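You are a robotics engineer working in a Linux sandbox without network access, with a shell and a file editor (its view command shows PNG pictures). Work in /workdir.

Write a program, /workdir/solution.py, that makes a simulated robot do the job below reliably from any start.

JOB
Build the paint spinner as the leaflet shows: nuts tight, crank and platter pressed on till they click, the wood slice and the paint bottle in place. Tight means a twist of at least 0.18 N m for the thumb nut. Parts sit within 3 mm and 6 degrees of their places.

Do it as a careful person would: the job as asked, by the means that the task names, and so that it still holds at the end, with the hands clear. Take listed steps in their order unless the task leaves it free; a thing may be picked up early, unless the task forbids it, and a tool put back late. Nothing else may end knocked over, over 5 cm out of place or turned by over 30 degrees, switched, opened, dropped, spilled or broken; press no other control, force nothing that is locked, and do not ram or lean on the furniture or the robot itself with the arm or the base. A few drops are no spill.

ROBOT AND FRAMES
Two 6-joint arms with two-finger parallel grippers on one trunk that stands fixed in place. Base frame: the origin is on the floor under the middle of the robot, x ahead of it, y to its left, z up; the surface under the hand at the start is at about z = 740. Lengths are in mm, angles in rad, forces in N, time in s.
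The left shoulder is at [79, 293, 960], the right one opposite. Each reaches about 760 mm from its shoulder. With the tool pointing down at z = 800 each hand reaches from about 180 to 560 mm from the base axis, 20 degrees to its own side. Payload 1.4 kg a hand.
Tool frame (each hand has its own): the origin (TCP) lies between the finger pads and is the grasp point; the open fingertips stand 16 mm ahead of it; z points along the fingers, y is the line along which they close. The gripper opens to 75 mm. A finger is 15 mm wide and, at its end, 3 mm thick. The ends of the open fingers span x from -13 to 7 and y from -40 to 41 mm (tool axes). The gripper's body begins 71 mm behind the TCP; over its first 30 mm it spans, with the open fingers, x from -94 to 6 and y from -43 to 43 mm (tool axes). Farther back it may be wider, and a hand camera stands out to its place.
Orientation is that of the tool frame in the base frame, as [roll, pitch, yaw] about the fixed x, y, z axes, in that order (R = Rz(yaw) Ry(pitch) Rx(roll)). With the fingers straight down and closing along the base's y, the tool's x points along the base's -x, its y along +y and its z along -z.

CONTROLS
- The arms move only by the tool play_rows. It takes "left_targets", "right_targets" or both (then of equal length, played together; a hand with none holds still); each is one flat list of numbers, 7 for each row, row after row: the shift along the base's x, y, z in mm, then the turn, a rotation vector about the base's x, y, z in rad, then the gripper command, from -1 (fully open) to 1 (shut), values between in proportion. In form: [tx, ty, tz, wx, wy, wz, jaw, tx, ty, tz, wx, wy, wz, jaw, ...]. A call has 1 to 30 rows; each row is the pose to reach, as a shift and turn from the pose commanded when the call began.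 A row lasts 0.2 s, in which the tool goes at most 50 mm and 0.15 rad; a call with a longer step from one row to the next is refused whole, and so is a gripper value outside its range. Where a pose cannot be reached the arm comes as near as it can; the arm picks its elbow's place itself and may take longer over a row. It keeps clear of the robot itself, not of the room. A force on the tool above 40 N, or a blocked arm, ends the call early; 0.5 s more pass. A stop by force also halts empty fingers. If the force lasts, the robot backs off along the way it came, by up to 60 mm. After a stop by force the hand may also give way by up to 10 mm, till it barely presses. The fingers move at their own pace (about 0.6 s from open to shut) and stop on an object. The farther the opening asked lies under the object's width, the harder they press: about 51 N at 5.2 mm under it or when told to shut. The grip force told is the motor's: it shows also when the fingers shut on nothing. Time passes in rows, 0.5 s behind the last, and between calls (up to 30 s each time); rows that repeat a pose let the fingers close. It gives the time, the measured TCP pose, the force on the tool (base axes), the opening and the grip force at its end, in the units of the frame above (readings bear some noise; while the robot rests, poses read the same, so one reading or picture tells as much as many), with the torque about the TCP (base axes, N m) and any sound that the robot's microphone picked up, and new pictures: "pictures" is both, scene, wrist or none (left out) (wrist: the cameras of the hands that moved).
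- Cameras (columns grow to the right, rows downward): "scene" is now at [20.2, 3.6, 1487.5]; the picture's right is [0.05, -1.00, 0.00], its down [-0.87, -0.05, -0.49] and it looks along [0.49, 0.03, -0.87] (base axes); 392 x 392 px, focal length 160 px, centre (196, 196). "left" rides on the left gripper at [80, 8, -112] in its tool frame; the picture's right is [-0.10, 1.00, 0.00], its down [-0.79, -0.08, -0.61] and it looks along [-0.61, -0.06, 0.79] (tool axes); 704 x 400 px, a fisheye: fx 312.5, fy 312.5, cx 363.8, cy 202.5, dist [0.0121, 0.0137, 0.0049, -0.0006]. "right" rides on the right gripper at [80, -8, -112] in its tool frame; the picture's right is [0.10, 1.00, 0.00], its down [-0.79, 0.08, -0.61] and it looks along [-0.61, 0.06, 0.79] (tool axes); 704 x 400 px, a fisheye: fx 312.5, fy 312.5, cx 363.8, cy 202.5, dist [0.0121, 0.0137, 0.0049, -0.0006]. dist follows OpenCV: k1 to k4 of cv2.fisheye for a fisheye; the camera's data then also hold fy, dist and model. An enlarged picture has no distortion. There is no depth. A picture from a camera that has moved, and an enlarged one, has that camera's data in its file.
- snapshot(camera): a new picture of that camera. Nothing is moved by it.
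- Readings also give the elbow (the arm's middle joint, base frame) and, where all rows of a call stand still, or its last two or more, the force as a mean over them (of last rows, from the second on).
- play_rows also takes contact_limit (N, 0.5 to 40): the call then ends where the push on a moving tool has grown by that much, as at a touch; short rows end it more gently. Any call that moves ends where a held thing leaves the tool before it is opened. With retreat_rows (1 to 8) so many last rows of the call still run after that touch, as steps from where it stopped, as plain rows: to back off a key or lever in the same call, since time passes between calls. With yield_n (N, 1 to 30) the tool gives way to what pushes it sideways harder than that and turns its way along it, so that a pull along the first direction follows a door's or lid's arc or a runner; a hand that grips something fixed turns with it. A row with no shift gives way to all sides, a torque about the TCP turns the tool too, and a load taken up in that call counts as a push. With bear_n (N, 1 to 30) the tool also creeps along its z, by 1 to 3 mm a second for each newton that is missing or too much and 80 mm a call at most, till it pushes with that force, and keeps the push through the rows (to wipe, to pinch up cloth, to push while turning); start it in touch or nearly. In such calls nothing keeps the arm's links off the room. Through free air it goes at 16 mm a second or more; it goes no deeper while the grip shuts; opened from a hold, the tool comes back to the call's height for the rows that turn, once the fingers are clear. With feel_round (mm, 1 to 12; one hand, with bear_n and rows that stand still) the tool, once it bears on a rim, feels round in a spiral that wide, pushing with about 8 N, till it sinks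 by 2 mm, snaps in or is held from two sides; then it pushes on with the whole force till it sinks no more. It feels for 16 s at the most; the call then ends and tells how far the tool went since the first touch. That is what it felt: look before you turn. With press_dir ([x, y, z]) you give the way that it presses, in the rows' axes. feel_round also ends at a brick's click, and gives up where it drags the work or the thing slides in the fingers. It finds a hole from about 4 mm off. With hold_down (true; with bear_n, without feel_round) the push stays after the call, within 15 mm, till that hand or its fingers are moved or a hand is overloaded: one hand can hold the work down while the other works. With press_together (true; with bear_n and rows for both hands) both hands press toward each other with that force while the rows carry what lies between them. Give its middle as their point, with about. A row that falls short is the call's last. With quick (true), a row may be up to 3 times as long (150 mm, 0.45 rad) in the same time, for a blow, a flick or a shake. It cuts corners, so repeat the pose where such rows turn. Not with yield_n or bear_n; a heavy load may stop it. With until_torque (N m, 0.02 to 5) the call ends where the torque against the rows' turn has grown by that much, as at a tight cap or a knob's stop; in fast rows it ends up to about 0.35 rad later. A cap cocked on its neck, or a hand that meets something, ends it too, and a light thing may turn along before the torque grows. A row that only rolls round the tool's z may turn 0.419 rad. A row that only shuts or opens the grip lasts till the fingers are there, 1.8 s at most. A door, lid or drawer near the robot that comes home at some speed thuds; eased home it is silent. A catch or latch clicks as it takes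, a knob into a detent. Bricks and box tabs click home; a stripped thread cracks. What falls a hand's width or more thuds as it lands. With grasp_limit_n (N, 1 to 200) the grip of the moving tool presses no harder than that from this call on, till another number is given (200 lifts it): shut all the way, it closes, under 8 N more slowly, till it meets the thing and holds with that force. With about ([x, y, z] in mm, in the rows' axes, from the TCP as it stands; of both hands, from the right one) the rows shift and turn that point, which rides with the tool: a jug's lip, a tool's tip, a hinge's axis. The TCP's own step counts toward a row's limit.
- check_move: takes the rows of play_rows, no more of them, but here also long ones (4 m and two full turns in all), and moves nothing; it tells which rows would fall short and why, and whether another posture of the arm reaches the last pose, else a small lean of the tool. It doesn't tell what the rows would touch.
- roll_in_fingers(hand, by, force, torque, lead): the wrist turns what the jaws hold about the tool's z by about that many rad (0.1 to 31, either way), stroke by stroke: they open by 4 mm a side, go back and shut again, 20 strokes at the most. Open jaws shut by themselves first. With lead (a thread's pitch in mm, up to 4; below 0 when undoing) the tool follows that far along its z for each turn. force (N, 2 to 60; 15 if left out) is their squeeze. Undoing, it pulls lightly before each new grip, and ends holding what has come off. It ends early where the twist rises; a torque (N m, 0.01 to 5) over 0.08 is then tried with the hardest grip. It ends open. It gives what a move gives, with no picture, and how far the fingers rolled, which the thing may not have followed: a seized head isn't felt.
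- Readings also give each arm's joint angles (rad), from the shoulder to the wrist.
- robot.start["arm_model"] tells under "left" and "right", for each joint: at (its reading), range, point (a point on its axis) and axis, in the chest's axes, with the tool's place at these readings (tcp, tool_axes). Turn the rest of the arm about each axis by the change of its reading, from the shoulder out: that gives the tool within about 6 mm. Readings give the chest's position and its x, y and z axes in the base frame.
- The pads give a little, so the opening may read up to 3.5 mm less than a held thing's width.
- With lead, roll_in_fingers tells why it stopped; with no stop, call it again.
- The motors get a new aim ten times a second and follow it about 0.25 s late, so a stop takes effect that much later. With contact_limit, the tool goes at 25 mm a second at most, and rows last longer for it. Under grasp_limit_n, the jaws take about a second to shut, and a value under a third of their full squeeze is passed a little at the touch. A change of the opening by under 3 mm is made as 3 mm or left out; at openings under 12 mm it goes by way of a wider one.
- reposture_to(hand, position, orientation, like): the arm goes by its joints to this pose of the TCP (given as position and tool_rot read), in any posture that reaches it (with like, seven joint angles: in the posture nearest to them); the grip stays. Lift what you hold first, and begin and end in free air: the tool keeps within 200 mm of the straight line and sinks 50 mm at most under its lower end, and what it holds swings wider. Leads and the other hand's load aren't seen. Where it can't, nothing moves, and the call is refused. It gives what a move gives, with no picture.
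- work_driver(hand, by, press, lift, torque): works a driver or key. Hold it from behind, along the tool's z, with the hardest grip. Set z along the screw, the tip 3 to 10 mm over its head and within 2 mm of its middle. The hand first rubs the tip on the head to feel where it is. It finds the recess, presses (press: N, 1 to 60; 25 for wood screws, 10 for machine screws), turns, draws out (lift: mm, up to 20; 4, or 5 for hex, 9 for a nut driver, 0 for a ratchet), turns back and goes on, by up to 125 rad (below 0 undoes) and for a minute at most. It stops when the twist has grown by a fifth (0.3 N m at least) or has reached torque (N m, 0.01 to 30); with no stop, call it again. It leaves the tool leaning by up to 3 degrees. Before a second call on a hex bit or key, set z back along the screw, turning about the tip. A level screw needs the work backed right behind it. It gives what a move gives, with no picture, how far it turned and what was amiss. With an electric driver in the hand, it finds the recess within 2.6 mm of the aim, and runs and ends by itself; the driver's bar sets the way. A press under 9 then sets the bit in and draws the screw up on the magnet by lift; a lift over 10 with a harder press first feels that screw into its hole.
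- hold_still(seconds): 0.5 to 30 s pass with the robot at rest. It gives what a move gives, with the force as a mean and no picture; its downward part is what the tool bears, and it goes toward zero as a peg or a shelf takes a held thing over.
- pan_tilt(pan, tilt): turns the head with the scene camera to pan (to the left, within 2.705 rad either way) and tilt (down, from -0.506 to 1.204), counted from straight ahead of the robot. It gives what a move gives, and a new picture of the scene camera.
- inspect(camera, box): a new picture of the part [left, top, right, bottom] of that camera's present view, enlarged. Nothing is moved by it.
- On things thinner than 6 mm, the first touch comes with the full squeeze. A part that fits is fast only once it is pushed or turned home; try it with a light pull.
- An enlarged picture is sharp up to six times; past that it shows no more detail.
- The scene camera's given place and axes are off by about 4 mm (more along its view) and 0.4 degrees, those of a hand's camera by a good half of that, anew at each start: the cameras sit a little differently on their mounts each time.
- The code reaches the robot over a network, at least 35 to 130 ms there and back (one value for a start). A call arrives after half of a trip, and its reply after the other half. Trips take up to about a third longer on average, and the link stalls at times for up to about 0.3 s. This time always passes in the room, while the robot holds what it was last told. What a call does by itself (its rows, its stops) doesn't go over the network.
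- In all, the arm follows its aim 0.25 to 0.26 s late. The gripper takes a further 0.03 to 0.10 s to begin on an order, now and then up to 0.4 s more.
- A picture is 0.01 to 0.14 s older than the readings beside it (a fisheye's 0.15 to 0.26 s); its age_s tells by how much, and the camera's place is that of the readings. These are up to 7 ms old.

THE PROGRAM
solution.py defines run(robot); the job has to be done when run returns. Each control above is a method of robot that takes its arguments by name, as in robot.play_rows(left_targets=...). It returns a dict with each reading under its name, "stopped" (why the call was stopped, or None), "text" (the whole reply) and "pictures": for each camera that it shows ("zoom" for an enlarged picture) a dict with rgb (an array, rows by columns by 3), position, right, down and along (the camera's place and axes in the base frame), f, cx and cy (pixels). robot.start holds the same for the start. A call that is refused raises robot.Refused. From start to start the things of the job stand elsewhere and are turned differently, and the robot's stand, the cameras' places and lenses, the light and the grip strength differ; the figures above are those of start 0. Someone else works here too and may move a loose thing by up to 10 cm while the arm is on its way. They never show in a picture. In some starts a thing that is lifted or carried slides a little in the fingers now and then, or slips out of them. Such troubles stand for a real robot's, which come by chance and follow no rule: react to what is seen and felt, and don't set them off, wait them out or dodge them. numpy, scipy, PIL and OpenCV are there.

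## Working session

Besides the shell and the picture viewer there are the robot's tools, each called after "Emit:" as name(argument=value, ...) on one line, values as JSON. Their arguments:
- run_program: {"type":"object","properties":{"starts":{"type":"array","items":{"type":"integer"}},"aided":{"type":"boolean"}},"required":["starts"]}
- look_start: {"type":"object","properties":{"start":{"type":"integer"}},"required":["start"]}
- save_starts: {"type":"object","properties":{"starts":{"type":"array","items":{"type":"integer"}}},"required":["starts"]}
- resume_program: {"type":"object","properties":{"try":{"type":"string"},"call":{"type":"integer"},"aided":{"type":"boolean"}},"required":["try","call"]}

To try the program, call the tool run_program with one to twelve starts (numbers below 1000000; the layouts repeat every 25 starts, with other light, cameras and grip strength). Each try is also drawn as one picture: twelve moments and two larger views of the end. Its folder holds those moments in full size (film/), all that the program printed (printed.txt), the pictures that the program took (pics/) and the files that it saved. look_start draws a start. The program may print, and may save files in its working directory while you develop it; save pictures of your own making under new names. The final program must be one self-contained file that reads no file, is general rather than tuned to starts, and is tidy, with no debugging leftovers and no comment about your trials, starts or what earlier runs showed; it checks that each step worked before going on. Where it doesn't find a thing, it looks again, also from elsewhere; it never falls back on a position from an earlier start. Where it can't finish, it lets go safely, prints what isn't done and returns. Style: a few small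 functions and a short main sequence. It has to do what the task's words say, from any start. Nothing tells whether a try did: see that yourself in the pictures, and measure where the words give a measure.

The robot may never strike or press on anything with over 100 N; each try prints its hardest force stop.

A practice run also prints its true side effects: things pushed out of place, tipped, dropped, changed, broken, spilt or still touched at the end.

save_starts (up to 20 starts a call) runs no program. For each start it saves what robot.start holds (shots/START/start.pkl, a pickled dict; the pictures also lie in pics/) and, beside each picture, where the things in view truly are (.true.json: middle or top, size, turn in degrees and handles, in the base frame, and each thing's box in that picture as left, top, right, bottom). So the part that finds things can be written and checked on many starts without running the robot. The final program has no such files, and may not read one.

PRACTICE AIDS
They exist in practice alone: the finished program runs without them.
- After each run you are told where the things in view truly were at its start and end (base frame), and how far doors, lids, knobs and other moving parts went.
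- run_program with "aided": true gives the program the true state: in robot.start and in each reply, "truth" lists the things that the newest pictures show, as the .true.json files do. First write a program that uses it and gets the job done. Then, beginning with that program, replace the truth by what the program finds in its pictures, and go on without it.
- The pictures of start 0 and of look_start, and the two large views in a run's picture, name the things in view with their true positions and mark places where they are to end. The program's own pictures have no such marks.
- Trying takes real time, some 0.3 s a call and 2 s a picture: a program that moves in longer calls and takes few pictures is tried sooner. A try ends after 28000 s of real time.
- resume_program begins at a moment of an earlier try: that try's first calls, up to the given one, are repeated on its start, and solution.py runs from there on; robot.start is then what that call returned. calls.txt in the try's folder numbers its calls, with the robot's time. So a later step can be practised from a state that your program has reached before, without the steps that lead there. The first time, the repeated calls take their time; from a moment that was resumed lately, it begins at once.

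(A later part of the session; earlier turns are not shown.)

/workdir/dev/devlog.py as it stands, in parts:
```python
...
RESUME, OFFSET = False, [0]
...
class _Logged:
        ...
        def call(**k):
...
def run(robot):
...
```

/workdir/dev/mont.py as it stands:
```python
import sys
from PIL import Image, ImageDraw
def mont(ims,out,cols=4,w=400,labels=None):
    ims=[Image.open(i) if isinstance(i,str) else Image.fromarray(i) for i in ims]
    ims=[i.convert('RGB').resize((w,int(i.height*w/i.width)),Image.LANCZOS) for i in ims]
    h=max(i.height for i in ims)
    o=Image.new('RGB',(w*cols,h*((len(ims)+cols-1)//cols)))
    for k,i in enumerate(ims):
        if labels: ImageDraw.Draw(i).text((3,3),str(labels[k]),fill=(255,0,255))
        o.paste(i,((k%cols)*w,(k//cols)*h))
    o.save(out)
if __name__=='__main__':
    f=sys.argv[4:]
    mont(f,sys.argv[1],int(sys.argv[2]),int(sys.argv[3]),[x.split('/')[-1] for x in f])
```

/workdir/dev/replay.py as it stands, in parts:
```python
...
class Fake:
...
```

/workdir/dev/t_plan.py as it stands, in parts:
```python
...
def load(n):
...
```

```bash
cd /workdir; grep -v "fix\|settle" runs/017_start20/notes.txt | head -150 | cut -c1-170; cat runs/017_start20/printed.txt | tail -30
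```

```text
   0 RESUMED 9 0.40
  13 survey 9 [450.1 166.1] -99.97
  14 CHECKPOINT 9 resume call 400
  14 CARRY thumb nut right 10.00 False [ 535.8 -316. ] [340. -60.] 7.10
  18   see thumb nut [0.2 0.1 0. ] -1.98 0.85
  23   see thumb nut [-0.1 -0.1  0.2] -0.48 0.87
  27  width 23.00 54.80 [0.1, -0.2, 0.0]
  30   see thumb nut [-0.5  0.2  0.1] 5.41 0.92
  30  picked [ 1.7 -0.2 -1.2] [-1.   0.4 -5.3]
  34   grasp [-0.3 -0.   0.4] [ 0.2 -0.3 -0.1] 0.92 23.00
  41   see thumb nut [-0.8  0.4  0.1] 0.18 0.87
  41 CARRY thumb nut left 0.00 True [337.  -61.2] [476.2 285.4] 1.24
  47   see thumb nut [ 0.3 -0.1 -0. ] 0.25 0.85
  52   see thumb nut [ 0.1 -0.1 -0.1] 0.04 0.83
  54  width 23.40 55.30 [-0.9, 1.6, -0.1]
  57   see thumb nut [-1.2 -0.4  0. ] -20.34 0.88
  57  picked [-0.8 -0.  -1.2] [-0.3 -0.5 20.2]
  61   grasp [-0.2 -0.   0.2] [ 0.3 -0.3  0. ] 0.88 23.40
  61   see base [-0.1 -0.1 -0.1] -0.04 0.74
  61  hover [ 1.5  0.2 26. ] [-0.7 -1.3 -0. ]
  66   grasp [ 0.1 -0.  -0.1] [0.1 0.1 0.1] 0.88 23.40
  66   see base [-0.1  0.   0.1] 0.01 0.74
  66  hover [-1.   0.5  4.7] [-0.3  0.4  0.4]
  67   sink 5.86 [1.7 0.1] [-1.2, 0.1, 4.9]
  68   sink 5.55 [1.8 0. ] [2.0, 0.1, 7.3]
  70   circled 6.54 [2.  0.1] [1.6, -0.2, 2.1]
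  75   grasp [-0.1  0.   0.1] [-0.  -0.1  0.2] 0.88 23.00
  75   see base [-0.1  0.1  0.1] 0.01 0.75
  75  hover [ 0.5 -0.5 19.8] [ 0.2  0.4 -0.4]
  79   grasp [ 0.1 -0.  -0.1] [0. 0. 0.] 0.88 23.00
  79   see base [-0.  -0.1 -0. ] -0.01 0.73
  79  hover [ 1.  -1.4  6.9] [-0.1  0.2 -0.2]
  84   grasp [ 0.  0. -0.] [ 0.   0.1 -0. ] 0.87 23.00
  84   see base [ 0.1 -0.  -0.1] -0.02 0.73
  84  hover [-0.5 -1.2  4.3] [-0.1  0.4  0. ]
  85   sink 5.81 [ 1.3 -0.8] [0.6, -0.9, 5.3]
  86   sink 5.51 [ 1.4 -0.7] [1.0, -1.0, 6.1]
  88   circled 6.37 [ 1.8 -0.8] [2.6, 0.2, 3.0]
  93   grasp [-0.1  0.   0.1] [-0.1 -0.1  0.1] 0.87 23.00
  93   see base [ 0.1  0.  -0.1] 0.01 0.74
  93  hover [-1.2  0.2 21.8] [ 0.1  0.1 -0.1]
  97   grasp [ 0. -0.  0.] [0.  0.  0.2] 0.88 23.00
  97   see base [-0.1 -0.   0. ] -0.01 0.73
  97  hover [0.  0.6 7.8] [ 0.1 -0.  -0.2]
  98   sink 3.37 [0.2 0.3] [0.1, 0.7, 0.9]
  99   sink -0.53 [1.  0.2] [2.9, -0.2, 5.3]
 104   see base [0.3 0.2 0.1] -0.14 0.71
 104  SEATED [-0.2 -0.5  5.9] 0.51 0.30 0.77
 105 CHECKPOINT 10 resume call 491
 105 WORK thumb nut left 0.00 0.81
 109   see base [-0.1  0.5 -0.1] -0.04 0.69
 109  SEATED [-0.1 -0.3  5.7] 0.61 -0.85 0.84
 112   stroke 23.00 [0.9 0.7 1.2] [0.3, -1.3, 0.6] [-0.1 -0.4 -1. ]
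 113   stroked False 23.00 [ 0.1  0.2 71.2] [-0.3  0.1  1.4] [-0.8, -1.3, -0.1] [ 1.1 -3.7  0.7]
 119   see base [ 0.  -0.  -0.3] 0.02 0.68
 119  SEATED [-0.1 -0.3  5.3] 0.44 11.63 0.82
 121   stroke 23.80 [-0.4  0.3 -2.1] [-1.4, -0.8, 1.7] [ 0.4 -0.5 -0.2]
 122   stroked False 23.00 [ 0.3 -0.2 71.2] [-1.4 -2.  -2. ] [1.6, -1.7, 3.3] [ 0.1 -1.4  0.6]
 128   see base [ 0.2  0.  -0.1] -0.08 0.68
 128  SEATED [-0.2 -0.2  4.8] 0.43 -15.02 0.83
 130   stroke 23.80 [-0.1  0.  -0.3] [0.9, 0.2, 2.3] [-0.2 -0.2 -0.6]
 131   stroked False 23.00 [ 0.1 -0.8 71.8] [-1.6 -1.9 -0.5] [3.7, -0.5, 1.2] [0.6 0.8 0.4]
 137   see base [ 0.3 -0.1 -0. ] -0.05 0.67
 137  SEATED [-0.1 -0.3  4.5] 0.65 -15.80 0.83
 140   stroke 24.20 [0.3 0.9 0.2] [-0.7, -0.6, 0.8] [ 0.   0.1 -0.2]
 141   stroked False 23.00 [ 0.4 -0.2 71.4] [-0.8 -1.4 -0. ] [1.2, -1.3, 0.7] [ 0.5 -1.6  1. ]
 146   see base [ 0.   0.1 -0. ] 0.01 0.66
 146  SEATED [-0.3 -0.3  3.9] 0.54 -16.94 0.81
 148   stroke 24.20 [-0.   0.2 -1.4] [0.1, 0.6, 2.1] [-0.4 -1.2 -0.3]
 149   stroked False 23.00 [ 0.3 -0.3 71.7] [-1.2 -1.8 -1.6] [2.9, -1.5, 0.9] [-0.8 -0.6  0.5]
 155   see base [ 0.4 -0.   0. ] -0.12 0.68
 155  SEATED [-0.1 -0.3  3.7] 0.55 -9.51 0.80
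 157   stroke 23.80 [0.7 1.1 1.5] [-1.4, 0.0, 1.2] [0.2 0.  0.2]
 158   stroked False 23.00 [ 0.2 -0.1 71.7] [-0.3 -0.5  1.6] [3.0, -0.9, 1.2] [ 0.6 -0.2  0.2]
 164   see base [-0.3  0.2  0. ] 0.04 0.69
 164  SEATED [-0.1 -0.2  3.3] 0.42 11.52 0.80
 166   stroke 24.20 [-0.5 -0.   0.4] [1.3, -0.9, 0.6] [ 0.1  0.5 -0.2]
 167   stroked False 23.00 [ 0.3 -0.7 71.7] [-1.5 -1.   0.5] [6.0, -1.9, 0.6] [0.2 3.5 0.6]
 173   see base [ 0.2  0.1 -0. ] -0.10 0.70
 173  SEATED [-0. -0.  3.] 0.58 -16.44 0.84
 176   stroke 24.20 [1.1 0.  0.4] [2.5, 0.0, 0.2] [ 0.1  0.2 -0.2]
 177   stroked False 23.00 [ 0.3 -0.2 71.4] [-0.4 -0.3  1.3] [0.1, -1.4, -0.2] [ 0.1 -0.1  0.4]
 182   see base [-0.   0.1 -0. ] -0.03 0.69
 182  SEATED [-0.2 -0.1  2.5] 0.33 -13.30 0.82
 185   stroke 24.20 [1.  1.1 1. ] [0.0, -0.2, 1.4] [ 0.8  0.3 -0.2]
 186   stroked False 23.00 [ 0.4 -0.1 71.2] [-0.5 -1.4  0.9] [0.8, -1.3, -0.1] [ 0.5 -2.1  0.5]
 192   see base [ 0.   0.2 -0. ] -0.02 0.71
 192  SEATED [-0.  -0.1  2.3] 0.47 -14.74 0.81
 194   stroke 23.80 [ 1.   0.6 -0.2] [-2.6, -1.1, 1.1] [ 0.8 -0.7 -0.7]
 195   stroked False 23.00 [ 0.3 -0.5 71.7] [-1.3 -2.4 -0.2] [0.0, -0.6, 0.6] [-0.9  1.4  0.7]
 201   see base [ 0.3  0.1 -0. ] -0.11 0.71
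 201  SEATED [-0.1 -0.   1.8] 0.29 13.07 0.81
 203   stroke 24.20 [0.6 0.3 0.1] [-1.4, -0.8, 0.5] [ 0.7  1.3 -0.5]
 204   stroked False 23.00 [ 0.5 -0.7 71.6] [-1.4 -0.7 -0.2] [5.2, -1.1, 0.3] [-0.5  2.9  0.5]
 210   see base [-0.   0.1  0.1] -0.04 0.72
 210  SEATED [ 0.1 -0.1  1.7] 0.53 -14.30 0.81
 213   stroke 24.20 [0.4 0.6 0.2] [-3.6, -0.1, 0.0] [-0.4 -1.7 -0.2]
 214   stroked False 23.00 [ 0.4 -0.8 71.4] [-1.7 -2.3  0.1] [2.8, -0.7, 1.8] [ 0.1  0.8 -0.1]
 219   see base [ 0.3  0.1 -0.1] -0.07 0.72
 219  SEATED [-0.2  0.   1. ] 0.29 -15.29 0.79
 221   stroke 24.20 [ 0.3  0.2 -0.8] [-1.2, -0.7, 0.7] [ 0.8  1.5 -0.3]
 225   stroked False 23.00 [ 0.6 -0.8 71.3] [-2.1 -2.4 -1. ] [2.1, -0.7, 1.8] [-1.4  0.   0.7]
 231   see base [0.3 0.2 0. ] -0.19 0.73
 231  SEATED [ 0. -0.  1.] 0.41 -12.31 0.80
 233   stroke 23.80 [0.2 0.2 1.5] [0.4, -0.8, 1.3] [ 0.5  1.3 -0.2]
 237   stroked False 23.00 [ 0.5 -0.6 71.3] [-1.2 -1.5  1.2] [0.7, 1.0, -2.5] [-1.5  1.   0.1]
 242   see base [ 0.2  0.2 -0.1] -0.05 0.72
 242  SEATED [-0.1  0.   0.4] 0.31 14.29 0.83
 246   stroke 23.80 [-0.7 -0.2  0.1] [1.9, 0.1, -0.3] [ 0.3  1.3 -0.3]
 250   stroked False 23.00 [ 0.7 -0.9 71.6] [-1.7 -3.2  0.2] [2.5, -2.0, 0.2] [-0.7 -1.4  0.3]
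 255   see base [ 0.3  0.  -0. ] -0.15 0.72
 255  SEATED [0.1 0.1 0.3] 0.54 -14.88 0.80
 257   stroke 23.80 [-0.1  0.5  0.5] [-1.5, -0.3, 0.4] [ 0.2 -1.1  0.2]
 261   stroked False 23.00 [ 0.4 -0.8 71. ] [-1.3 -2.1  0.2] [2.4, -1.8, 1.5] [-1.3  0.8  0.4]
 267   see base [ 0.1  0.2 -0.1] 0.05 0.73
 267  SEATED [-0.1  0.1 -0.2] 0.30 -14.77 0.81
 269   stroke 23.80 [-0.1  0.2 -0.7] [1.0, 0.0, 1.7] [ 0.3 -0.7 -0.4]
 270   TEXT stopped in row 16 (left hand): the torque grew by the amount asked; the commanded pose is now the measured one
 270   stroked True 23.00 [  0.6   0.2 -43.2] [-1.  -1.2 -1.3] [1.1, -0.2, 1.8] [ 1.6 -0.4 -0.8]
 270   turn 0.00 [0. 0. 0.] [ 1.6 -0.4 -0.8] [1.1, -0.2, 1.8]
 273   see base [ 0.2 -0.1  0.2] 0.09 0.73
 273  SEATED [-0.   0.  -0.2] 0.67 9.31 0.89
 274   turn 1.72 [-0.1  0.1  0.2] [-1.2 -0.6  1.4] [2.0, 1.3, 1.5]
 277   see base [-0.1 -0.1  0.1] -0.03 0.74
 277  SEATED [-0.   0.  -0.2] 0.61 -0.12 0.89
 278   turn 3.44 [-0.1  0.   0.7] [-0.6  1.5  2.2] [1.0, 1.1, 4.0]
 281   see base [-0.  0.  0.] -0.00 0.73
 281  SEATED [-0.  -0.  -0.1] 0.58 -0.72 0.89
 282   turn 5.16 [-0.2  0.   2.3] [0.1 0.8 2.5] [-1.5, -0.1, 0.4]
 285   see base [ 0.  -0.1  0. ] -0.01 0.72
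 285  SEATED [-0.  -0.  -0.1] 0.59 -1.36 0.89
 286   turn 6.88 [-0.1  0.1  3.9] [0.6 0.  3.3] [-2.4, 0.1, 0.4]
 289   see base [-0.1 -0.   0. ] -0.04 0.73
 289  SEATED [-0.   0.  -0.2] 0.65 -1.46 0.89
 290   turn 8.59 [-0.2  0.1  5.3] [-0.5  0.1  3.5] [-3.3, 1.0, 0.9]
 293   see base [-0. -0.  0.] -0.04 0.72
 293  SEATED [-0.  -0.  -0.1] 0.65 -1.91 0.90
 294   turn 10.31 [-0.2 -0.   7. ] [0.5 0.5 3.1] [-2.7, 0.5, 0.0]
 297   see base [-0.  -0.   0.1] 0.01 0.71
 297  SEATED [-0.   0.  -0.2] 0.65 -1.47 0.89
 302   see base [-0.2  0.3 -0.2] -0.13 0.75
 302  SEATED [-0.   0.1 -0.4] 0.37 -0.61 0.84
 304 CHECKPOINT 10 resume call 690
 304 CARRY thumb nut right 12.00 True [ 428.8 -278. ] [433.4  47.1] 3.40
 310   see thumb nut [ 0.2  0.2 -0.2] 0.55 0.79
 315   see thumb nut [-0.   0.1 -0.2] -0.22 0.79
 317  width 23.00 55.00 [-1.3, 0.2, 1.8]
 320   see thumb nut [-1.  -0.5  0. ] -5.61 0.76
 320  picked [ 1.4 -0.1 -2.1] [-1.1 -0.1  5.7]
 325   grasp [ 0.3  0.1 -0.6] [-0.9 -0.   0.1] 0.85 23.00
Traceback (most recent call last):
  File "solution.py", line 1593, in run
    _run(LOGGED)
    ~~~~^^^^^^^^
  File "solution.py", line 1497, in run
    fit_part(bench, seat)
    ~~~~~~~~^^^^^^^^^^^^^
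  File "solution.py", line 1482, in fit_part
    carry_out(bench, thing, carry, seat)
    ~~~~~~~~~^^^^^^^^^^^^^^^^^^^^^^^^^^^
  File "solution.py", line 1456, in carry_out
    mount(bench, arm, seat)
    ~~~~~^^^^^^^^^^^^^^^^^^
  File "solution.py", line 1367, in mount
    raise Failure(f"the {seat.kind.name} does not go onto its seat")
<run_path>.Failure: the paint bottle does not go onto its seat

real time 3798, cpu 738
```

View /workdir/runs/017_start20/film.png

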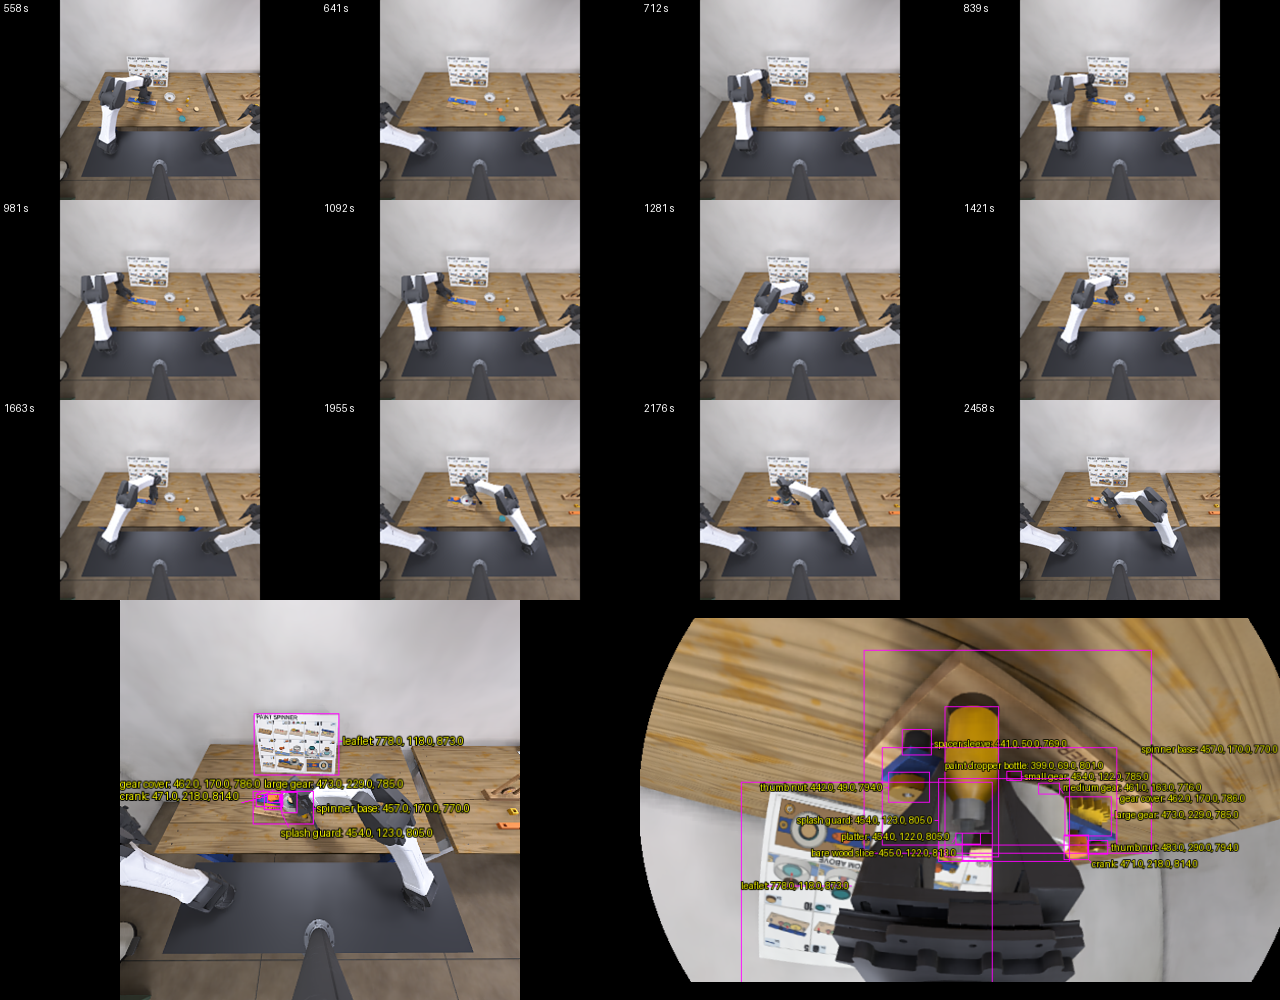

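```bash
cd /workdir; awk '/CARRY crank/{f=1} f' runs/017_start20/notes.txt | grep -v "fix\|settle\|  see\|grasp" | cut -c1-150 | head -110; ls pics shots/0/pics; head -5 runs/017_start20/calls.txt
```

```text
 534 CARRY crank right 0.00 False [ 377.9 -202.7] [320. -90.] 7.60
 548  width 35.10 55.50 [-0.9, 0.4, 0.7]
 551  picked [-0.6  0.1 -1. ] [0.2 0.1 0.2]
 562 CARRY crank left 0.00 True [319.6 -91.1] [470.5 224.4] 1.86
 577  width 35.10 54.80 [0.7, -0.6, 2.9]
 580  picked [-0.8 -0.2 -2.6] [ 0.1 -0.   0.1]
 585  hover [ 4.5  0.1 25.1] [ 0.6 -0.5  0.3]
 591  hover [0.6 1.  7.5] [0.2 0.3 0. ]
 592   sink 2.31 [ 0.3 -0.7] [0.3, 1.2, 4.5]
 593   sink 1.90 [ 0.6 -1. ] [0.0, 0.5, 6.7]
 595   circled -4.17 [ 0.6 -1.7] [2.8, 0.1, 2.1]
 600  SEATED [0.5 0.2 1.9] 0.56 0.07 0.65
 601 CHECKPOINT 12 resume call 987
 601 WORK point to push on left 0.00 2.05
 605  SEATED [-0.1  0.3  2.4] 0.50 -0.06 0.64
 607   press [ -0.  -0. -10.] [ 0.1 -1.7 -4.3] [ 0. -0.  0.] [ 2.2 -0.8  5.4] [0.0, 0.04, 0.0]
 608   press [  2.   -0.7 -19. ] [ 0.4 -1.9 -5.1] [ 0. -0.  0.] [-0.6  1.   7. ] [0.0, 0.06, -0.02]
 609   press [  1.4   0.2 -28. ] [ 0.5 -0.5 -5.4] [ 0.1 -0.3 -0.1] [ 1.6 -0.8 11.3] [0.04, 0.08, 0.0]
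 610   press [  2.9  -0.5 -37. ] [ 0.6 -1.2 -6.1] [-0.  -0.3  0.1] [-1.4  0.1 14.2] [0.06, 0.09, 0.06]
 611   press [  1.6  -0.5 -46. ] [ 0.9 -1.3 -6.8] [ 0.1 -0.5  0.1] [ 0.1 -0.8 18.7] [-0.01, 0.16, 0.01]
 612   TEXT heard: snap
 612   press [  1.7  -1.2 -55. ] [ 0.5 -1.6 -8.3] [ 0.  -0.6  0.1] [-1.6  1.  20.8] [0.0, 0.14, 0.01]
 616  SEATED [-0.1  0.1  0.8] 0.48 -0.16 0.65
 617 CHECKPOINT 12 resume call 1003
 617 CARRY splash guard right 30.00 True [ 520.3 -107.9] [452.2 117.3] 6.54
 631  width 2.70 54.80 [0.9, 0.3, 1.4]
 634  picked [ 1.  -0.8 -0.7] [-0.2  0.1 -0.4]
 638  hover [ 1.   4.8 14.2] [ 1.2 -1.  -0.2]
 645  hover [1.8 1.7 2.9] [ 0.4 -0.6  0.5]
 650  hover [-1.2  0.8  9.6] [0.3 0.4 0.2]
 651   sink 2.69 [ 0.4 -0.5] [0.0, 0.4, 0.1]
 652   sink -0.67 [0.9 1. ] [1.0, 1.5, 3.4]
 657  SEATED [-0.5  0.2 -0. ] 0.31 -0.10 0.65
 658 CHECKPOINT 13 resume call 1044
 658 CARRY platter left 20.00 True [ 293.5 -207. ] [452.1 118.1] 4.01
 673  width 56.60 54.40 [1.4, -1.6, 0.7]
 676  picked [-0.5 -0.3 -4.2] [-0.7  0.2 -1. ]
 680  hover [ 1.  -4.6 27.2] [-0.  -0.6  0.5]
 684  hover [-0.4 -0.6  7. ] [-0.3  0.1  0.6]
 685   sink 3.62 [-0.4 -0.4] [0.4, 0.9, 5.7]
 686   sink 3.11 [-0.4 -0.7] [-0.9, 1.3, 9.8]
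 688   circled -3.19 [ 0.2 -1.2] [1.2, -0.5, 1.8]
 693  SEATED [ 0.1 -0.   1.7] 0.24 -0.38 0.63
 694 CHECKPOINT 14 resume call 1080
 694 WORK point to push on left 0.00 2.22
 698  SEATED [0.1 0.7 1.5] 1.13 -0.65 0.63
 701   press [ -0.  -0. -10.] [-0.5 -0.6 -4.5] [ 0.   0.2 -0.2] [ 0.4 -1.2  3.9] [0.07, 0.03, 0.01]
 702   press [  0.4  -1.1 -19. ] [-1.3 -2.  -5.3] [ 0.1 -0.1 -0.1] [1.1 0.1 7.6] [0.05, 0.02, -0.04]
 703   press [  1.4  -1.  -28. ] [-0.4 -1.  -6.1] [ 0.1 -0.2 -0.2] [ 1.2 -1.2 11.5] [0.04, 0.06, 0.01]
 704   press [  2.4  -2.1 -37. ] [-0.4 -1.3 -6.6] [-0.  -0.2 -0.1] [-0.9  0.3 13. ] [0.03, 0.07, -0.02]
 705   press [  1.6  -1.8 -46. ] [-0.7 -1.5 -7.1] [-0.  -0.3 -0.1] [ 0.1  0.2 15.5] [0.05, 0.11, -0.01]
 706   TEXT heard: snap
 706   press [  1.7  -1.6 -55. ] [-1.  -1.6 -8.8] [ 0.1 -0.3 -0.1] [-0.1  0.6 19.9] [0.06, 0.13, 0.02]
 710  SEATED [ 0.3  0.4 -0.2] 0.31 -0.97 0.71
 711 CHECKPOINT 14 resume call 1097
 711 CARRY wood slice right 30.00 True [ 390.7 -358.2] [452.4 118.2] 6.57
 726  width 46.00 55.30 [-0.8, -1.2, -0.4]
 729  picked [-0.1 -0.3 -1. ] [-1.3 -0.2 -2.3]
 734  hover [ 1.6 -7.7 22.1] [-1.2  0.  -0.3]
 738  hover [-1.3 -0.7  4.9] [-0.3  0.5  0. ]
 739   sink 0.20 [ 0.8 -1.2] [2.6, 2.0, 1.4]
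 744  SEATED [ 0.2  0.2 -0.9] 0.50 -2.31 0.71
 745 CHECKPOINT 15 resume call 1131
 745 CARRY paint bottle right 30.00 True [ 479.9 -282. ] [394.3  63.6] 7.06
 756  width 26.90 15.80 [-0.7, -0.9, 1.9]
 759  picked [-0.3  0.2  0.8] [1.2 0.3 1.4]
 763  hover [ 0.6 -3.  19.2] [-0.7 -0.2 -1.2]
 768  hover [ 0.1 -0.1  6. ] [ 0.   0.5 -1. ]
 769   sink 13.15 [-0.6  0.3] [0.5, 0.6, 1.1]
 770   sink 4.08 [-0.8  0.6] [0.6, 0.3, 2.4]
 771   sink 3.50 [0.2 0.3] [-1.8, -0.8, 4.8]
 773   circled 4.39 [0.  1.5] [0.1, -0.5, 2.4]
 778  hover [-1.5 -1.8 20.9] [-0.4  0.6 -0. ]
 783  hover [ 0.1 -1.   6.7] [0.2 0.1 0.5]
 784   sink 14.72 [ 0.  -0.4] [-1.4, -0.3, 2.1]
 785   sink 14.03 [-0.   0.2] [-1.0, -0.1, 4.5]
 787   circled 5.10 [-0.7 -0.2] [2.1, 1.9, -0.7]
 788   sink 3.65 [-0.2  0.5] [-1.5, -1.3, 5.9]
 790   circled 4.58 [-0.2  1.7] [0.7, 2.3, 3.4]
 795  hover [-0.1  1.4 23.1] [ 0.1  0.1 -1.1]
 799  hover [-0.2 -0.2  6.9] [-0.1  0.3  0.5]
 800   sink 8.29 [-1.9  0.4] [-0.8, -2.6, 0.3]
 801   sink 3.68 [-1.1  0.1] [-1.6, -1.7, 4.7]
 802   sink 3.49 [-0.7 -0.1] [-2.6, -0.8, 5.5]
 804   circled 4.14 [-0.4  0.8] [-0.9, -0.3, 1.8]
 809  hover [ 1.1 -0.6 22.3] [-0.3  0.5 -0.6]
 813  hover [-0.9 -1.5  6.3] [-0.2  0.6  0.6]
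 817  hover [-0.4 -2.8  4.1] [-0.3  0.1 -0.8]
 823  hover [0.  0.3 7.7] [ 0.1 -0.3  0.5]
 824   sink 15.91 [1.4 2.3] [0.7, -0.3, 2.5]
 825   sink 15.42 [2.2 2. ] [-1.7, -1.1, 6.5]
 827   circled 16.18 [3.5 4.6] [0.0, 0.3, 1.6]
 832  hover [-2.5 -1.1 22.9] [-0.1 -0.6 -0.1]
 836  hover [-1.1  0.6 10. ] [ 0.3 -0.6 -0. ]
 837   sink 13.13 [-1.3 -1.3] [-1.2, -2.3, 0.9]
 838   sink 4.63 [-0.4 -0.3] [-1.0, -0.6, 3.2]
 839   sink 4.34 [-0.3 -0.3] [-2.8, -1.4, 7.1]
 841   circled 5.66 [-1.2  1.3] [-0.9, 0.9, 4.8]
 842 Traceback (most recent call last):
  File "solution.py", line 1593, in run
    _run(LOGGED)
    ~~~~^^^^^^^^
  File "solution.py", line 1497, in run
    fit_part(bench, seat)
    ~~~~~~~~^^^^^^^^^^^^^
  File "solution.py", line 1482, in fit_part
    carry_out(bench, thing, carry, seat)
    ~~~~~~~~~^^^^^^^^^^^^^^^^^^^^^^^^^^^
  File "solution.py", line 1456, in carry_out
    mount(bench, arm, seat)
pics:
a.png
all0.png
all1.png
b.png
c.png
leaf.png

shots/0/pics:
000_left.json
000_left.png
000_left.true.json
000_right.json
000_right.png
000_right.true.json
000_scene.json
000_scene.png
000_scene.true.json
1 4.2 s play_rows
2 8.4 s play_rows
3 9.6 s pan_tilt
4 9.7 s inspect
5 9.8 s inspect
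```

View /workdir/pics/leaf.png

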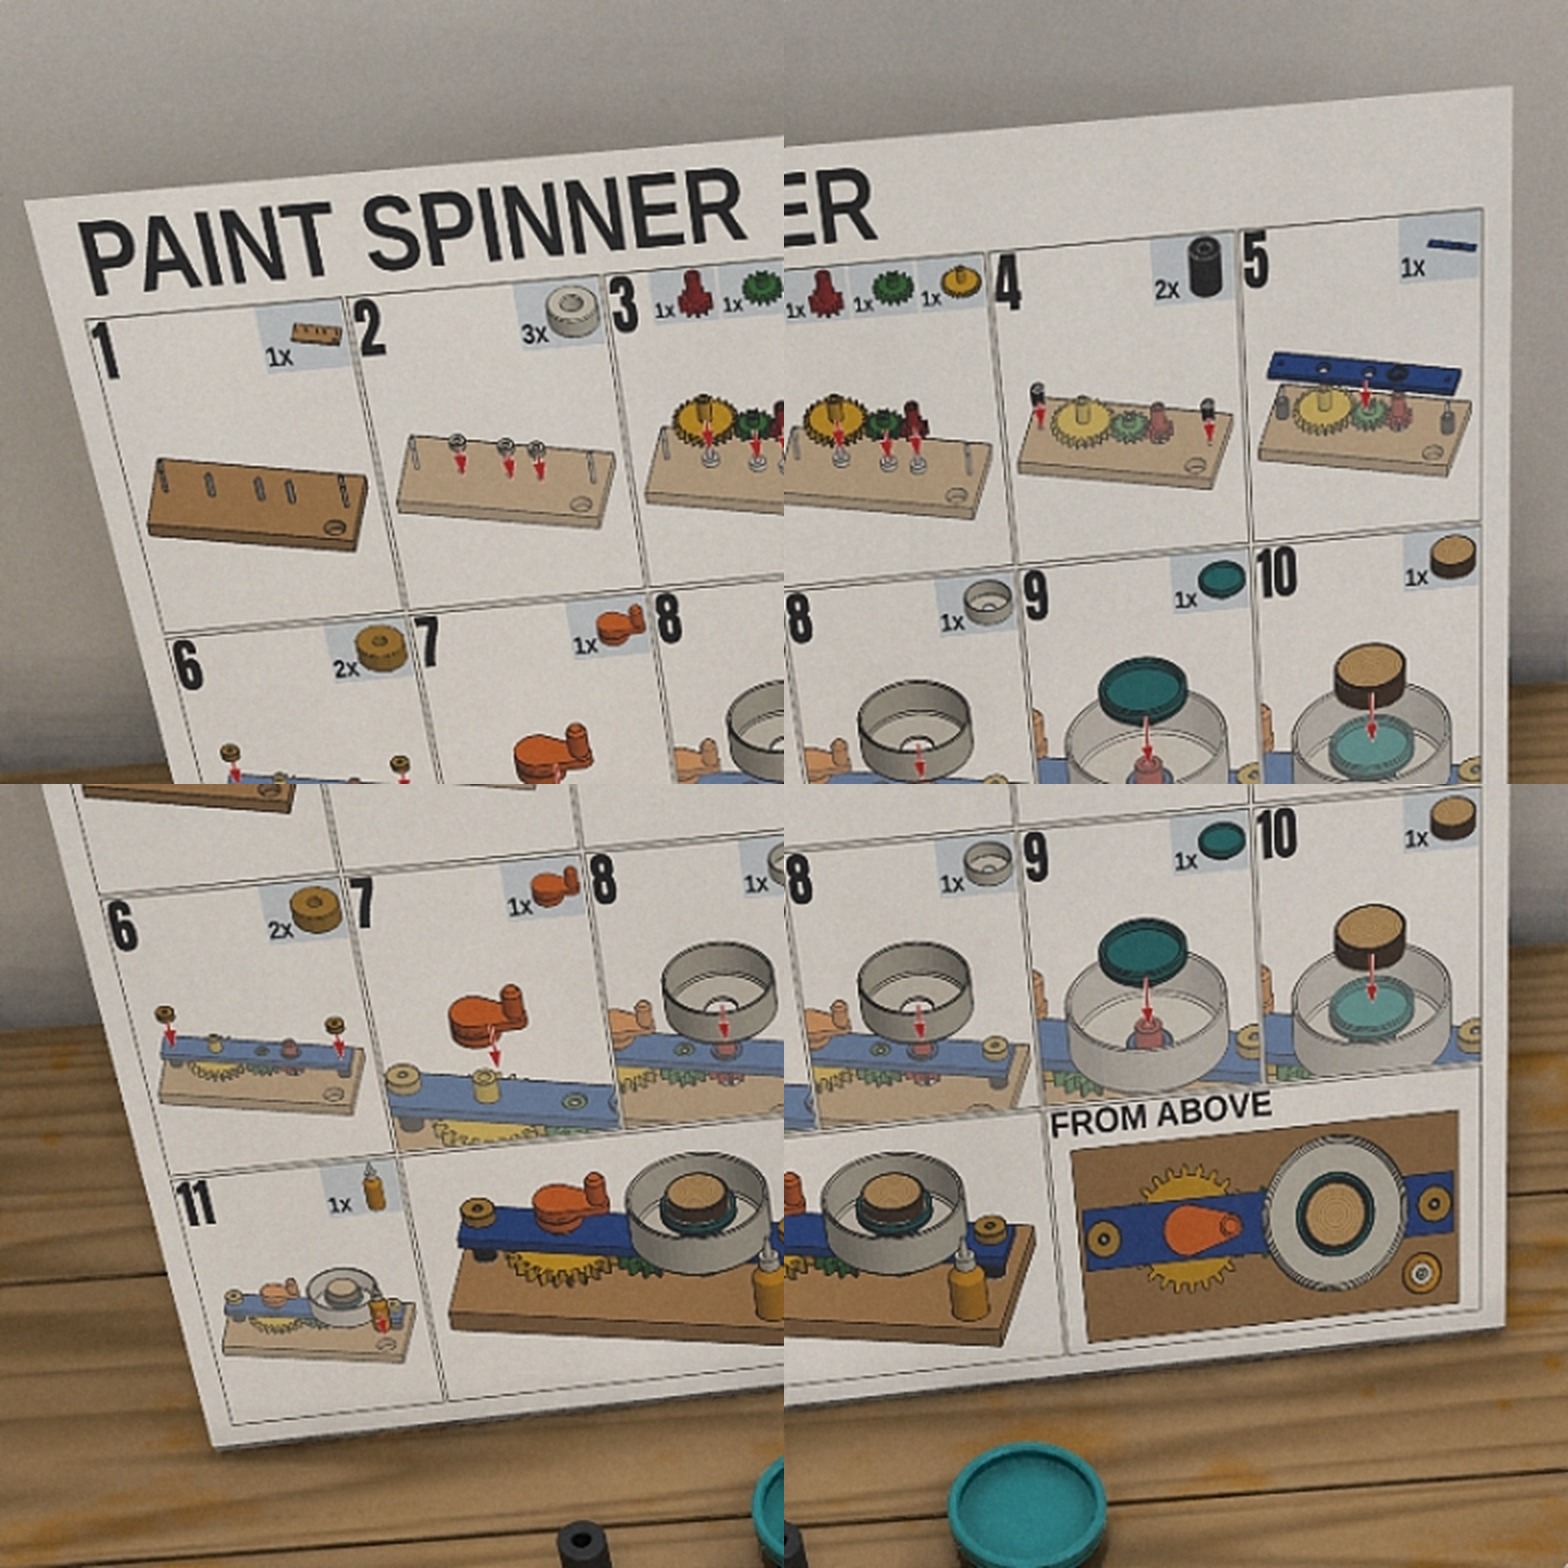

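```bash
cd /workdir; python3 -c "
import json
for t in json.load(open('shots/0/pics/000_scene.true.json'))['things']: print(t)
"; cat dev/lib.py
```

```text
{'name': 'spinner base', 'centre': [520.0, 37.0, 770.0], 'size': [280.0, 134.0, 61.0], 'yaw': 61.0, 'tilt': 0, 'foot_top_z': [740.0, 801.0], 'box': [167, 162, 219, 203]}
{'name': 'thick washer', 'centre': [249.0, 21.0, 744.0], 'size': [22.0, 22.0, 8.0], 'yaw': 109.0, 'tilt': 0, 'foot_top_z': [740.0, 748.0]}
{'name': 'large gear', 'centre': [464.0, 450.0, 759.0], 'size': [90.0, 90.0, 38.0], 'yaw': -47.0, 'tilt': 0, 'foot_top_z': [740.0, 778.0], 'box': [110, 180, 127, 195]}
{'name': 'thick washer', 'centre': [631.0, 250.0, 744.0], 'size': [22.0, 22.0, 8.0], 'yaw': -103.0, 'tilt': 0, 'foot_top_z': [740.0, 748.0]}
{'name': 'medium gear', 'centre': [490.0, 245.0, 750.0], 'size': [54.0, 55.0, 21.0], 'yaw': -15.0, 'tilt': 0, 'foot_top_z': [740.0, 761.0], 'box': [151, 181, 162, 190]}
{'name': 'thick washer', 'centre': [662.0, 420.0, 744.0], 'size': [22.0, 22.0, 8.0], 'yaw': 92.0, 'tilt': 0, 'foot_top_z': [740.0, 748.0]}
{'name': 'small gear', 'centre': [319.0, 221.0, 759.0], 'size': [41.0, 39.0, 38.0], 'yaw': -11.0, 'tilt': 0, 'foot_top_z': [740.0, 778.0], 'box': [151, 210, 159, 218]}
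{'name': 'spacer sleeve', 'centre': [245.0, 187.0, 751.0], 'size': [18.0, 18.0, 22.0], 'yaw': 36.0, 'tilt': 0, 'foot_top_z': [740.0, 762.0]}
{'name': 'spacer sleeve', 'centre': [390.0, 352.0, 751.0], 'size': [18.0, 18.0, 22.0], 'yaw': -115.0, 'tilt': 0, 'foot_top_z': [740.0, 762.0]}
{'name': 'gear cover', 'centre': [327.0, 42.0, 746.0], 'size': [272.0, 42.0, 12.0], 'yaw': -97.0, 'tilt': 0, 'foot_top_z': [740.0, 752.0], 'box': [164, 206, 219, 223]}
{'name': 'splash guard', 'centre': [458.0, -355.0, 757.0], 'size': [108.0, 108.0, 35.0], 'yaw': -13.0, 'tilt': 0, 'foot_top_z': [740.0, 775.0], 'box': [257, 184, 280, 204]}
{'name': 'bare wood slice', 'centre': [469.0, -168.0, 748.0], 'size': [48.0, 48.0, 16.0], 'yaw': -17.0, 'tilt': 0, 'foot_top_z': [740.0, 756.0], 'box': [227, 187, 237, 196]}
{'name': 'paint dropper bottle', 'centre': [379.0, -237.0, 779.0], 'size': [28.0, 28.0, 78.0], 'yaw': 15.0, 'tilt': 0, 'foot_top_z': [740.0, 818.0]}
{'name': 'thumb nut', 'centre': [310.0, -211.0, 746.0], 'size': [26.0, 26.0, 13.0], 'yaw': -124.0, 'tilt': 0, 'foot_top_z': [740.0, 753.0]}
{'name': 'thumb nut', 'centre': [278.0, -296.0, 746.0], 'size': [26.0, 26.0, 13.0], 'yaw': 29.0, 'tilt': 0, 'foot_top_z': [740.0, 753.0]}
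{'name': 'crank', 'centre': [555.0, -209.0, 759.0], 'size': [58.0, 36.0, 39.0], 'yaw': 112.0, 'tilt': 0, 'foot_top_z': [740.0, 779.0]}
import sys,pickle,glob,time
sys.path.insert(0,'/workdir/dev')
for _f in sorted(glob.glob('/workdir/dev/src/*.py')): exec(compile(open(_f).read(),_f,'exec'))
from mont import mont
from replay import Fake
np.set_printoptions(precision=2,suppress=True,linewidth=170)
def grid_pic(view,T,ua,va,ur,vr,s=4,w=0,step=10):
    """rectify on the plane of frame T spanned by axes ua (right), va (down)"""
    U,V=np.meshgrid(np.arange(ur[0],ur[1],np.sign(ur[1]-ur[0])/s),np.arange(vr[0],vr[1],np.sign(vr[1]-vr[0])/s))
    P=np.full(U.shape+(3,),float(w)); P[...,ua]=U; P[...,va]=V
    im=view.sample(view.rgb,view.project(apply(T,P))).copy()
    for k in range(int(min(ur))//step*step,int(max(ur))+1,step):
        c=int(abs(k-ur[0])*s); im[:,c:c+1]=im[:,c:c+1]*.6+(np.array([100,0,0]) if k==0 else np.array([0,100,100])); cv2.putText(im,str(k),(c+1,10),0,.3,(255,255,0))
    for k in range(int(min(vr))//step*step,int(max(vr))+1,step):
        c=int(abs(k-vr[0])*s); im[c:c+1]=im[c:c+1]*.6+(np.array([100,0,0]) if k==0 else np.array([0,100,100])); cv2.putText(im,str(k),(1,c+10),0,.3,(255,255,0))
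    return im
def draw(view,shape,frame,im=None,col=(255,0,255),others=(),k=1,spacing=1.0):
    if im is None: im=cv2.resize(view.rgb,None,fx=k,fy=k,interpolation=cv2.INTER_CUBIC)
    p,t=shape.edges(frame,view,others,spacing)
    if len(p):
        for u in (view.project(apply(frame,p))+.5)*k-.5: cv2.circle(im,tuple(np.int32(u*8)),8,col,-1,cv2.LINE_AA,3)
    return im
def save(im,f='/tmp/o.png'): cv2.imwrite(f,np.clip(im,0,255).astype(np.uint8)[...,::-1])
def tiles_of(F):
    out=[]
    for i,e in enumerate(F.log):
        if e[0]=='inspect' and e[1]['camera']=='scene': out.append(View(F.pic(i)))
        elif out: break
    return out
def note(*a): pass
class LOGGED: log=[0]
def shot(*a): pass
def checkpoint(*a): pass
```

```bash
cd /workdir; cat dev/replay.py dev/rp.py; nproc; free -g | head -2; cat runs/015_start20/printed.txt | tail -3; cat runs/015_start13/printed.txt | tail -3; df -h /workdir | tail -1; du -sh runs
```

```text
import pickle, glob, numpy as np, cv2
class Refused(Exception): pass
class Fake:
    Refused=Refused
    def __init__(s,run):
        s.run=run; s.log,s.notes=pickle.load(open(run+'/log.pkl','rb')); s.i=0; s.files={}
        F={c:sorted(glob.glob(f'{run}/pics/*_{c}.png'),key=lambda f:int(f.split('/')[-1].split('_')[0])) for c in('scene','left','right','zoom')}
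        for i,e in enumerate(s.log):
            for c in e[2].get('pictures',{}): s.files[i,c]=F[c].pop(0) if F[c] else None
        s.start=s.reply(0)
    def file(s,i): return [f for (j,c),f in s.files.items() if j==i][0]
    def pic(s,i): return list(s.reply(i)['pictures'].values())[0]
    def reply(s,i):
        r=dict(s.log[i][2]); r['pictures']={c:dict(p,rgb=cv2.imread(s.files[i,c])[...,::-1].copy()) for c,p in r.get('pictures',{}).items()}
        return r
    def __getattr__(s,name):
        def call(**k):
            s.i+=1
            if s.i>=len(s.log): raise SystemExit('end of log')
            if s.log[s.i][0]!=name: raise SystemExit(f'diverged at {s.i}: {name} vs {s.log[s.i][0]}')
            if 'refused' in s.log[s.i][2]: raise Refused(s.log[s.i][2]['refused'])
            return s.reply(s.i)
        return call
exec(open('dev/lib.py').read())
# replays a run with the present code; hooks can be added
def note(*a):
    if VERBOSE[0]<=F.i<=VERBOSE[1]: print(F.i," ".join("%.2f" % x if isinstance(x, float) else str(x) for x in a).replace("np.int64", ""))
VERBOSE=[0,0]
def rebuild(r,upto):
    """a Bench as it was just before call upto (map from the last survey, the rest from the log)"""
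    global F
    F=Fake(r); B=Bench(F); runs=[]
    for i,e in enumerate(F.log[:upto]):
        if e[0]=='pan_tilt': runs.append([])
        if e[0]=='inspect' and e[1]['camera']=='scene': runs[-1].append(i)
    for k in sorted({0,len(runs)-1}):
        B.scene_pictures=lambda: [View(F.pic(i)) for i in runs[k]]; B.survey()
    return B
def goto(B,i):
    B.state=[e[2] for e in F.log[:i] if 'left_position' in e[2]][-1]; F.i=i-1
2
               total        used        free      shared  buff/cache   available
Mem:               3           0           3           0           0           3
<run_path>.Failure: stopped in row 3 (left hand): the force on the tool passed its limit at 40 N (the readings are from after the stop); the commanded pose is now the measured one

real time 1773, cpu 285
<run_path>.Failure: the base is not where it was

real time 1402, cpu 221
/dev/vda        252G  2.8G   79G   4% /
1.2G	runs
```

```bash
cd /workdir; cat > dev/prof.py <<'EOF'
exec(open('dev/lib.py').read())
import cProfile,pstats
F=Fake(sys.argv[1]); RESUME=False; N=int(sys.argv[2])
F.log=F.log[:N]
def checkpoint(b,s): b.call("hold_still",seconds=.5)
pr=cProfile.Profile(); t=time.process_time(); pr.enable()
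try: run(F)
except SystemExit as e: print(e)
pr.disable(); print('cpu',time.process_time()-t,'calls',F.i, 'sim',F.log[F.i-1][2].get('time_s'))
pstats.Stats(pr).sort_stats('cumtime').print_stats(45)
EOF
python3 dev/prof.py runs/015_start13 330 | cut -c1-150 | grep -v "^$" | head -70; python3 -c "import cv2; print(cv2.getNumThreads())"
```

```text
diverged at 64: play_rows vs hold_still
cpu 40.767695499999995 calls 64 sim 113.9
         5018997 function calls (5014560 primitive calls) in 39.969 seconds
   Ordered by: cumulative time
   List reduced from 441 to 45 due to restriction <45>
   ncalls  tottime  percall  cumtime  percall filename:lineno(function)
        1    0.000    0.000   39.969   39.969 /workdir/dev/src/i_hand.py:263(run)
        4    0.004    0.001   28.987    7.247 /workdir/dev/src/h_bench.py:65(map_table)
       28    0.014    0.001   23.595    0.843 /workdir/dev/src/f_survey.py:69(find)
        1    0.001    0.001   22.230   22.230 /workdir/dev/src/h_bench.py:77(calibrate)
        1    0.000    0.000   16.524   16.524 /workdir/dev/src/i_hand.py:236(place_base)
      189    1.456    0.008   11.742    0.062 /workdir/dev/src/c_shape.py:112(search)
        1    0.000    0.000   10.942   10.942 /workdir/dev/src/h_bench.py:95(survey)
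     1592    0.671    0.000    9.292    0.006 /workdir/dev/src/c_shape.py:83(edges)
       36    0.381    0.011    8.324    0.231 /workdir/dev/src/b_view.py:145(matches)
       10    0.004    0.000    7.924    0.792 /workdir/dev/src/b_view.py:176(locate)
     7668    0.021    0.000    6.955    0.001 /workdir/dev/src/b_view.py:47(project)
      212    0.091    0.000    6.935    0.033 /workdir/dev/src/f_survey.py:47(candidates)
      193    0.045    0.000    6.468    0.034 /workdir/dev/src/c_shape.py:152(refine)
        2    0.000    0.000    6.088    3.044 /workdir/dev/src/i_hand.py:222(carry_out)
     1705    0.286    0.000    4.984    0.003 /workdir/dev/src/c_shape.py:74(distance)
        6    0.000    0.000    4.664    0.777 /workdir/dev/src/h_bench.py:100(look)
     7933    3.354    0.000    4.522    0.001 /workdir/dev/src/c_shape.py:42(gap)
  678/642    0.001    0.000    4.442    0.007 {built-in method builtins.any}
       12    0.000    0.000    4.440    0.370 /workdir/dev/src/h_bench.py:107(<genexpr>)
     8414    3.588    0.000    4.310    0.001 /workdir/dev/src/b_view.py:38(pixels)
    10542    4.229    0.000    4.229    0.000 {matchTemplate}
        2    0.000    0.000    4.187    2.094 /workdir/dev/src/i_hand.py:16(pick)
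      596    3.926    0.007    3.926    0.007 {filter2D}
        4    0.051    0.013    3.895    0.974 /workdir/dev/src/b_view.py:117(__init__)
       40    0.824    0.021    3.757    0.094 /workdir/dev/src/b_view.py:130(paste)
   188892    3.647    0.000    3.647    0.000 {method 'reduce' of 'numpy.ufunc' objects}
        2    0.000    0.000    3.495    1.747 /workdir/dev/src/h_bench.py:79(located)
     7404    0.843    0.000    3.266    0.000 /workdir/dev/src/c_shape.py:47(edges)
    16998    2.746    0.000    2.749    0.000 /workdir/dev/src/a_geom.py:42(apply)
       28    0.997    0.036    2.382    0.085 /workdir/dev/src/f_survey.py:42(likeness)
    17436    0.016    0.000    2.313    0.000 {method 'sum' of 'numpy.ndarray' objects}
     5132    0.030    0.000    2.164    0.000 /workdir/dev/src/b_view.py:50(sample)
        1    0.000    0.000    1.900    1.900 /workdir/dev/src/i_hand.py:44(put_down)
    23221    0.017    0.000    1.722    0.000 {method 'clip' of 'numpy.ndarray' objects}
      596    0.357    0.001    1.381    0.002 /workdir/dev/src/c_shape.py:133(edge_misses)
        5    0.000    0.000    1.376    0.275 /workdir/dev/src/h_bench.py:122(find_again)
       40    0.258    0.006    1.323    0.033 /workdir/dev/src/b_view.py:74(grain)
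     5132    1.190    0.000    1.190    0.000 {remap}
        1    0.000    0.000    1.118    1.118 /workdir/dev/src/i_hand.py:251(fit_part)
  329/153    0.321    0.001    1.108    0.007 /workdir/dev/src/b_view.py:67(blur)
2
```

```bash
cd /workdir; awk '$1>=480 && $1<=535' runs/017_start20/notes.txt | grep -v "fix\|settle" | cut -c1-150 | tail -42; awk '$1>=300 && $1<=350' runs/017_start20/notes.txt | grep -v "fix\|settle\|see\|grasp" | cut -c1-150
```

```text
 483   see base [ 0.8 -0.3  0. ] 0.32 0.72
 483  SEATED [0.1 0.1 0.8] 0.81 -15.19 0.85
 487   stroke 23.80 [-0.4 -0.3  0.1] [-0.7, -0.5, 0.0] [-0.3 -0.6 -0.1]
 491   stroked False 23.00 [ 0.4 -1.5 71.4] [-3.8 -3.1 -0.5] [4.5, -4.1, 1.8] [1.5 4.4 1.1]
 496   see base [ 0.8 -0.6 -0.1] 0.39 0.72
 496  SEATED [0.2 0.1 0.6] 0.85 -14.80 0.85
 499   stroke 23.80 [ 1.   0.6 -0.6] [-1.0, -0.2, 0.8] [-0.8 -1.2 -0.2]
 500   TEXT stopped in row 15 (left hand): the torque grew by the amount asked; the commanded pose is now the measured one
 500   stroked True 23.00 [  0.7   0.7 -45.7] [-0.1 -1.8 -1.3] [0.2, 0.1, -0.3] [-1.  -0.2  0.1]
 500   turn 0.00 [0. 0. 0.] [-1.  -0.2  0.1] [0.2, 0.1, -0.3]
 503   see base [-0.1  0.4  0.1] -0.06 0.70
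 503  SEATED [0.2 0.1 0.2] 0.84 -17.57 0.90
 504   turn 1.72 [-0.2  0.1  0.1] [-0.1 -0.1  1.3] [-1.8, 1.7, -0.1]
 507   see base [ 0.   0.1 -0. ] -0.02 0.70
 507  SEATED [0.2 0.2 0.2] 0.86 -0.48 0.89
 508   turn 3.44 [-0.2  0.2  1.1] [0.1 0.1 1.9] [-2.4, 2.2, 0.3]
 511   see base [0.  0.1 0. ] -0.01 0.70
 511  SEATED [0.3 0.2 0.2] 0.88 -1.09 0.89
 512   turn 5.16 [-0.3  0.1  2.8] [ 0.6 -0.2  2.3] [-3.0, 1.3, 1.3]
 515   see base [-0.  -0.1  0. ] -0.02 0.70
 515  SEATED [0.2 0.1 0.3] 0.85 -1.50 0.89
 516   turn 6.88 [-0.3  0.2  4.5] [ 0.2 -0.7  2.8] [-3.1, 1.9, 0.6]
 519   see base [ 0.  -0.   0.1] -0.01 0.71
 519  SEATED [0.2 0.2 0.2] 0.90 -1.78 0.89
 520   turn 8.59 [-0.4  0.3  5.9] [ 0.  -0.3  3.1] [-3.6, 1.4, 0.4]
 523   see base [-0. -0. -0.] -0.02 0.71
 523  SEATED [0.1 0.2 0.2] 0.90 -1.13 0.88
 524   turn 10.31 [-0.4  0.2  7.3] [0.1 0.1 3.6] [-0.1, 0.3, 1.1]
 527   see base [ 0. -0. -0.] -0.01 0.71
 527  SEATED [0.1 0.2 0.2] 0.93 -1.34 0.89
 532   see base [-0.1 -0.2 -0.1] 0.08 0.72
 532  SEATED [0.1 0.2 0.3] 0.82 -1.25 0.83
 534 CHECKPOINT 11 resume call 920
 534 CARRY crank right 0.00 False [ 377.9 -202.7] [320. -90.] 7.60
 302  SEATED [-0.   0.1 -0.4] 0.37 -0.61 0.84
 304 CHECKPOINT 10 resume call 690
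 304 CARRY thumb nut right 12.00 True [ 428.8 -278. ] [433.4  47.1] 3.40
 317  width 23.00 55.00 [-1.3, 0.2, 1.8]
 320  picked [ 1.4 -0.1 -2.1] [-1.1 -0.1  5.7]
 325  hover [ 4.6  1.2 12.8] [ 0.9 -1.3 -0.6]
 330  hover [0.  0.2 4.3] [-0.5  0.3 -0.1]
 331   sink -0.40 [-0.3  0. ] [2.0, 0.9, 2.8]
 336  SEATED [0.1 0.4 5.6] 0.50 -0.53 0.82
 337 CHECKPOINT 11 resume call 723
 339 WORK thumb nut left 0.00 0.81
 343  SEATED [0.1 0.1 5.9] 0.66 0.38 0.87
 346   stroke 23.40 [ 1.1 -0.   0.8] [-2.0, 0.6, -0.8] [-0.2  0.2  0.3]
 347   stroked False 23.00 [-0.3 -0.4 71.3] [-1.   1.1 -0.2] [3.3, -2.5, 2.1] [0.6 2.1 0.5]
```

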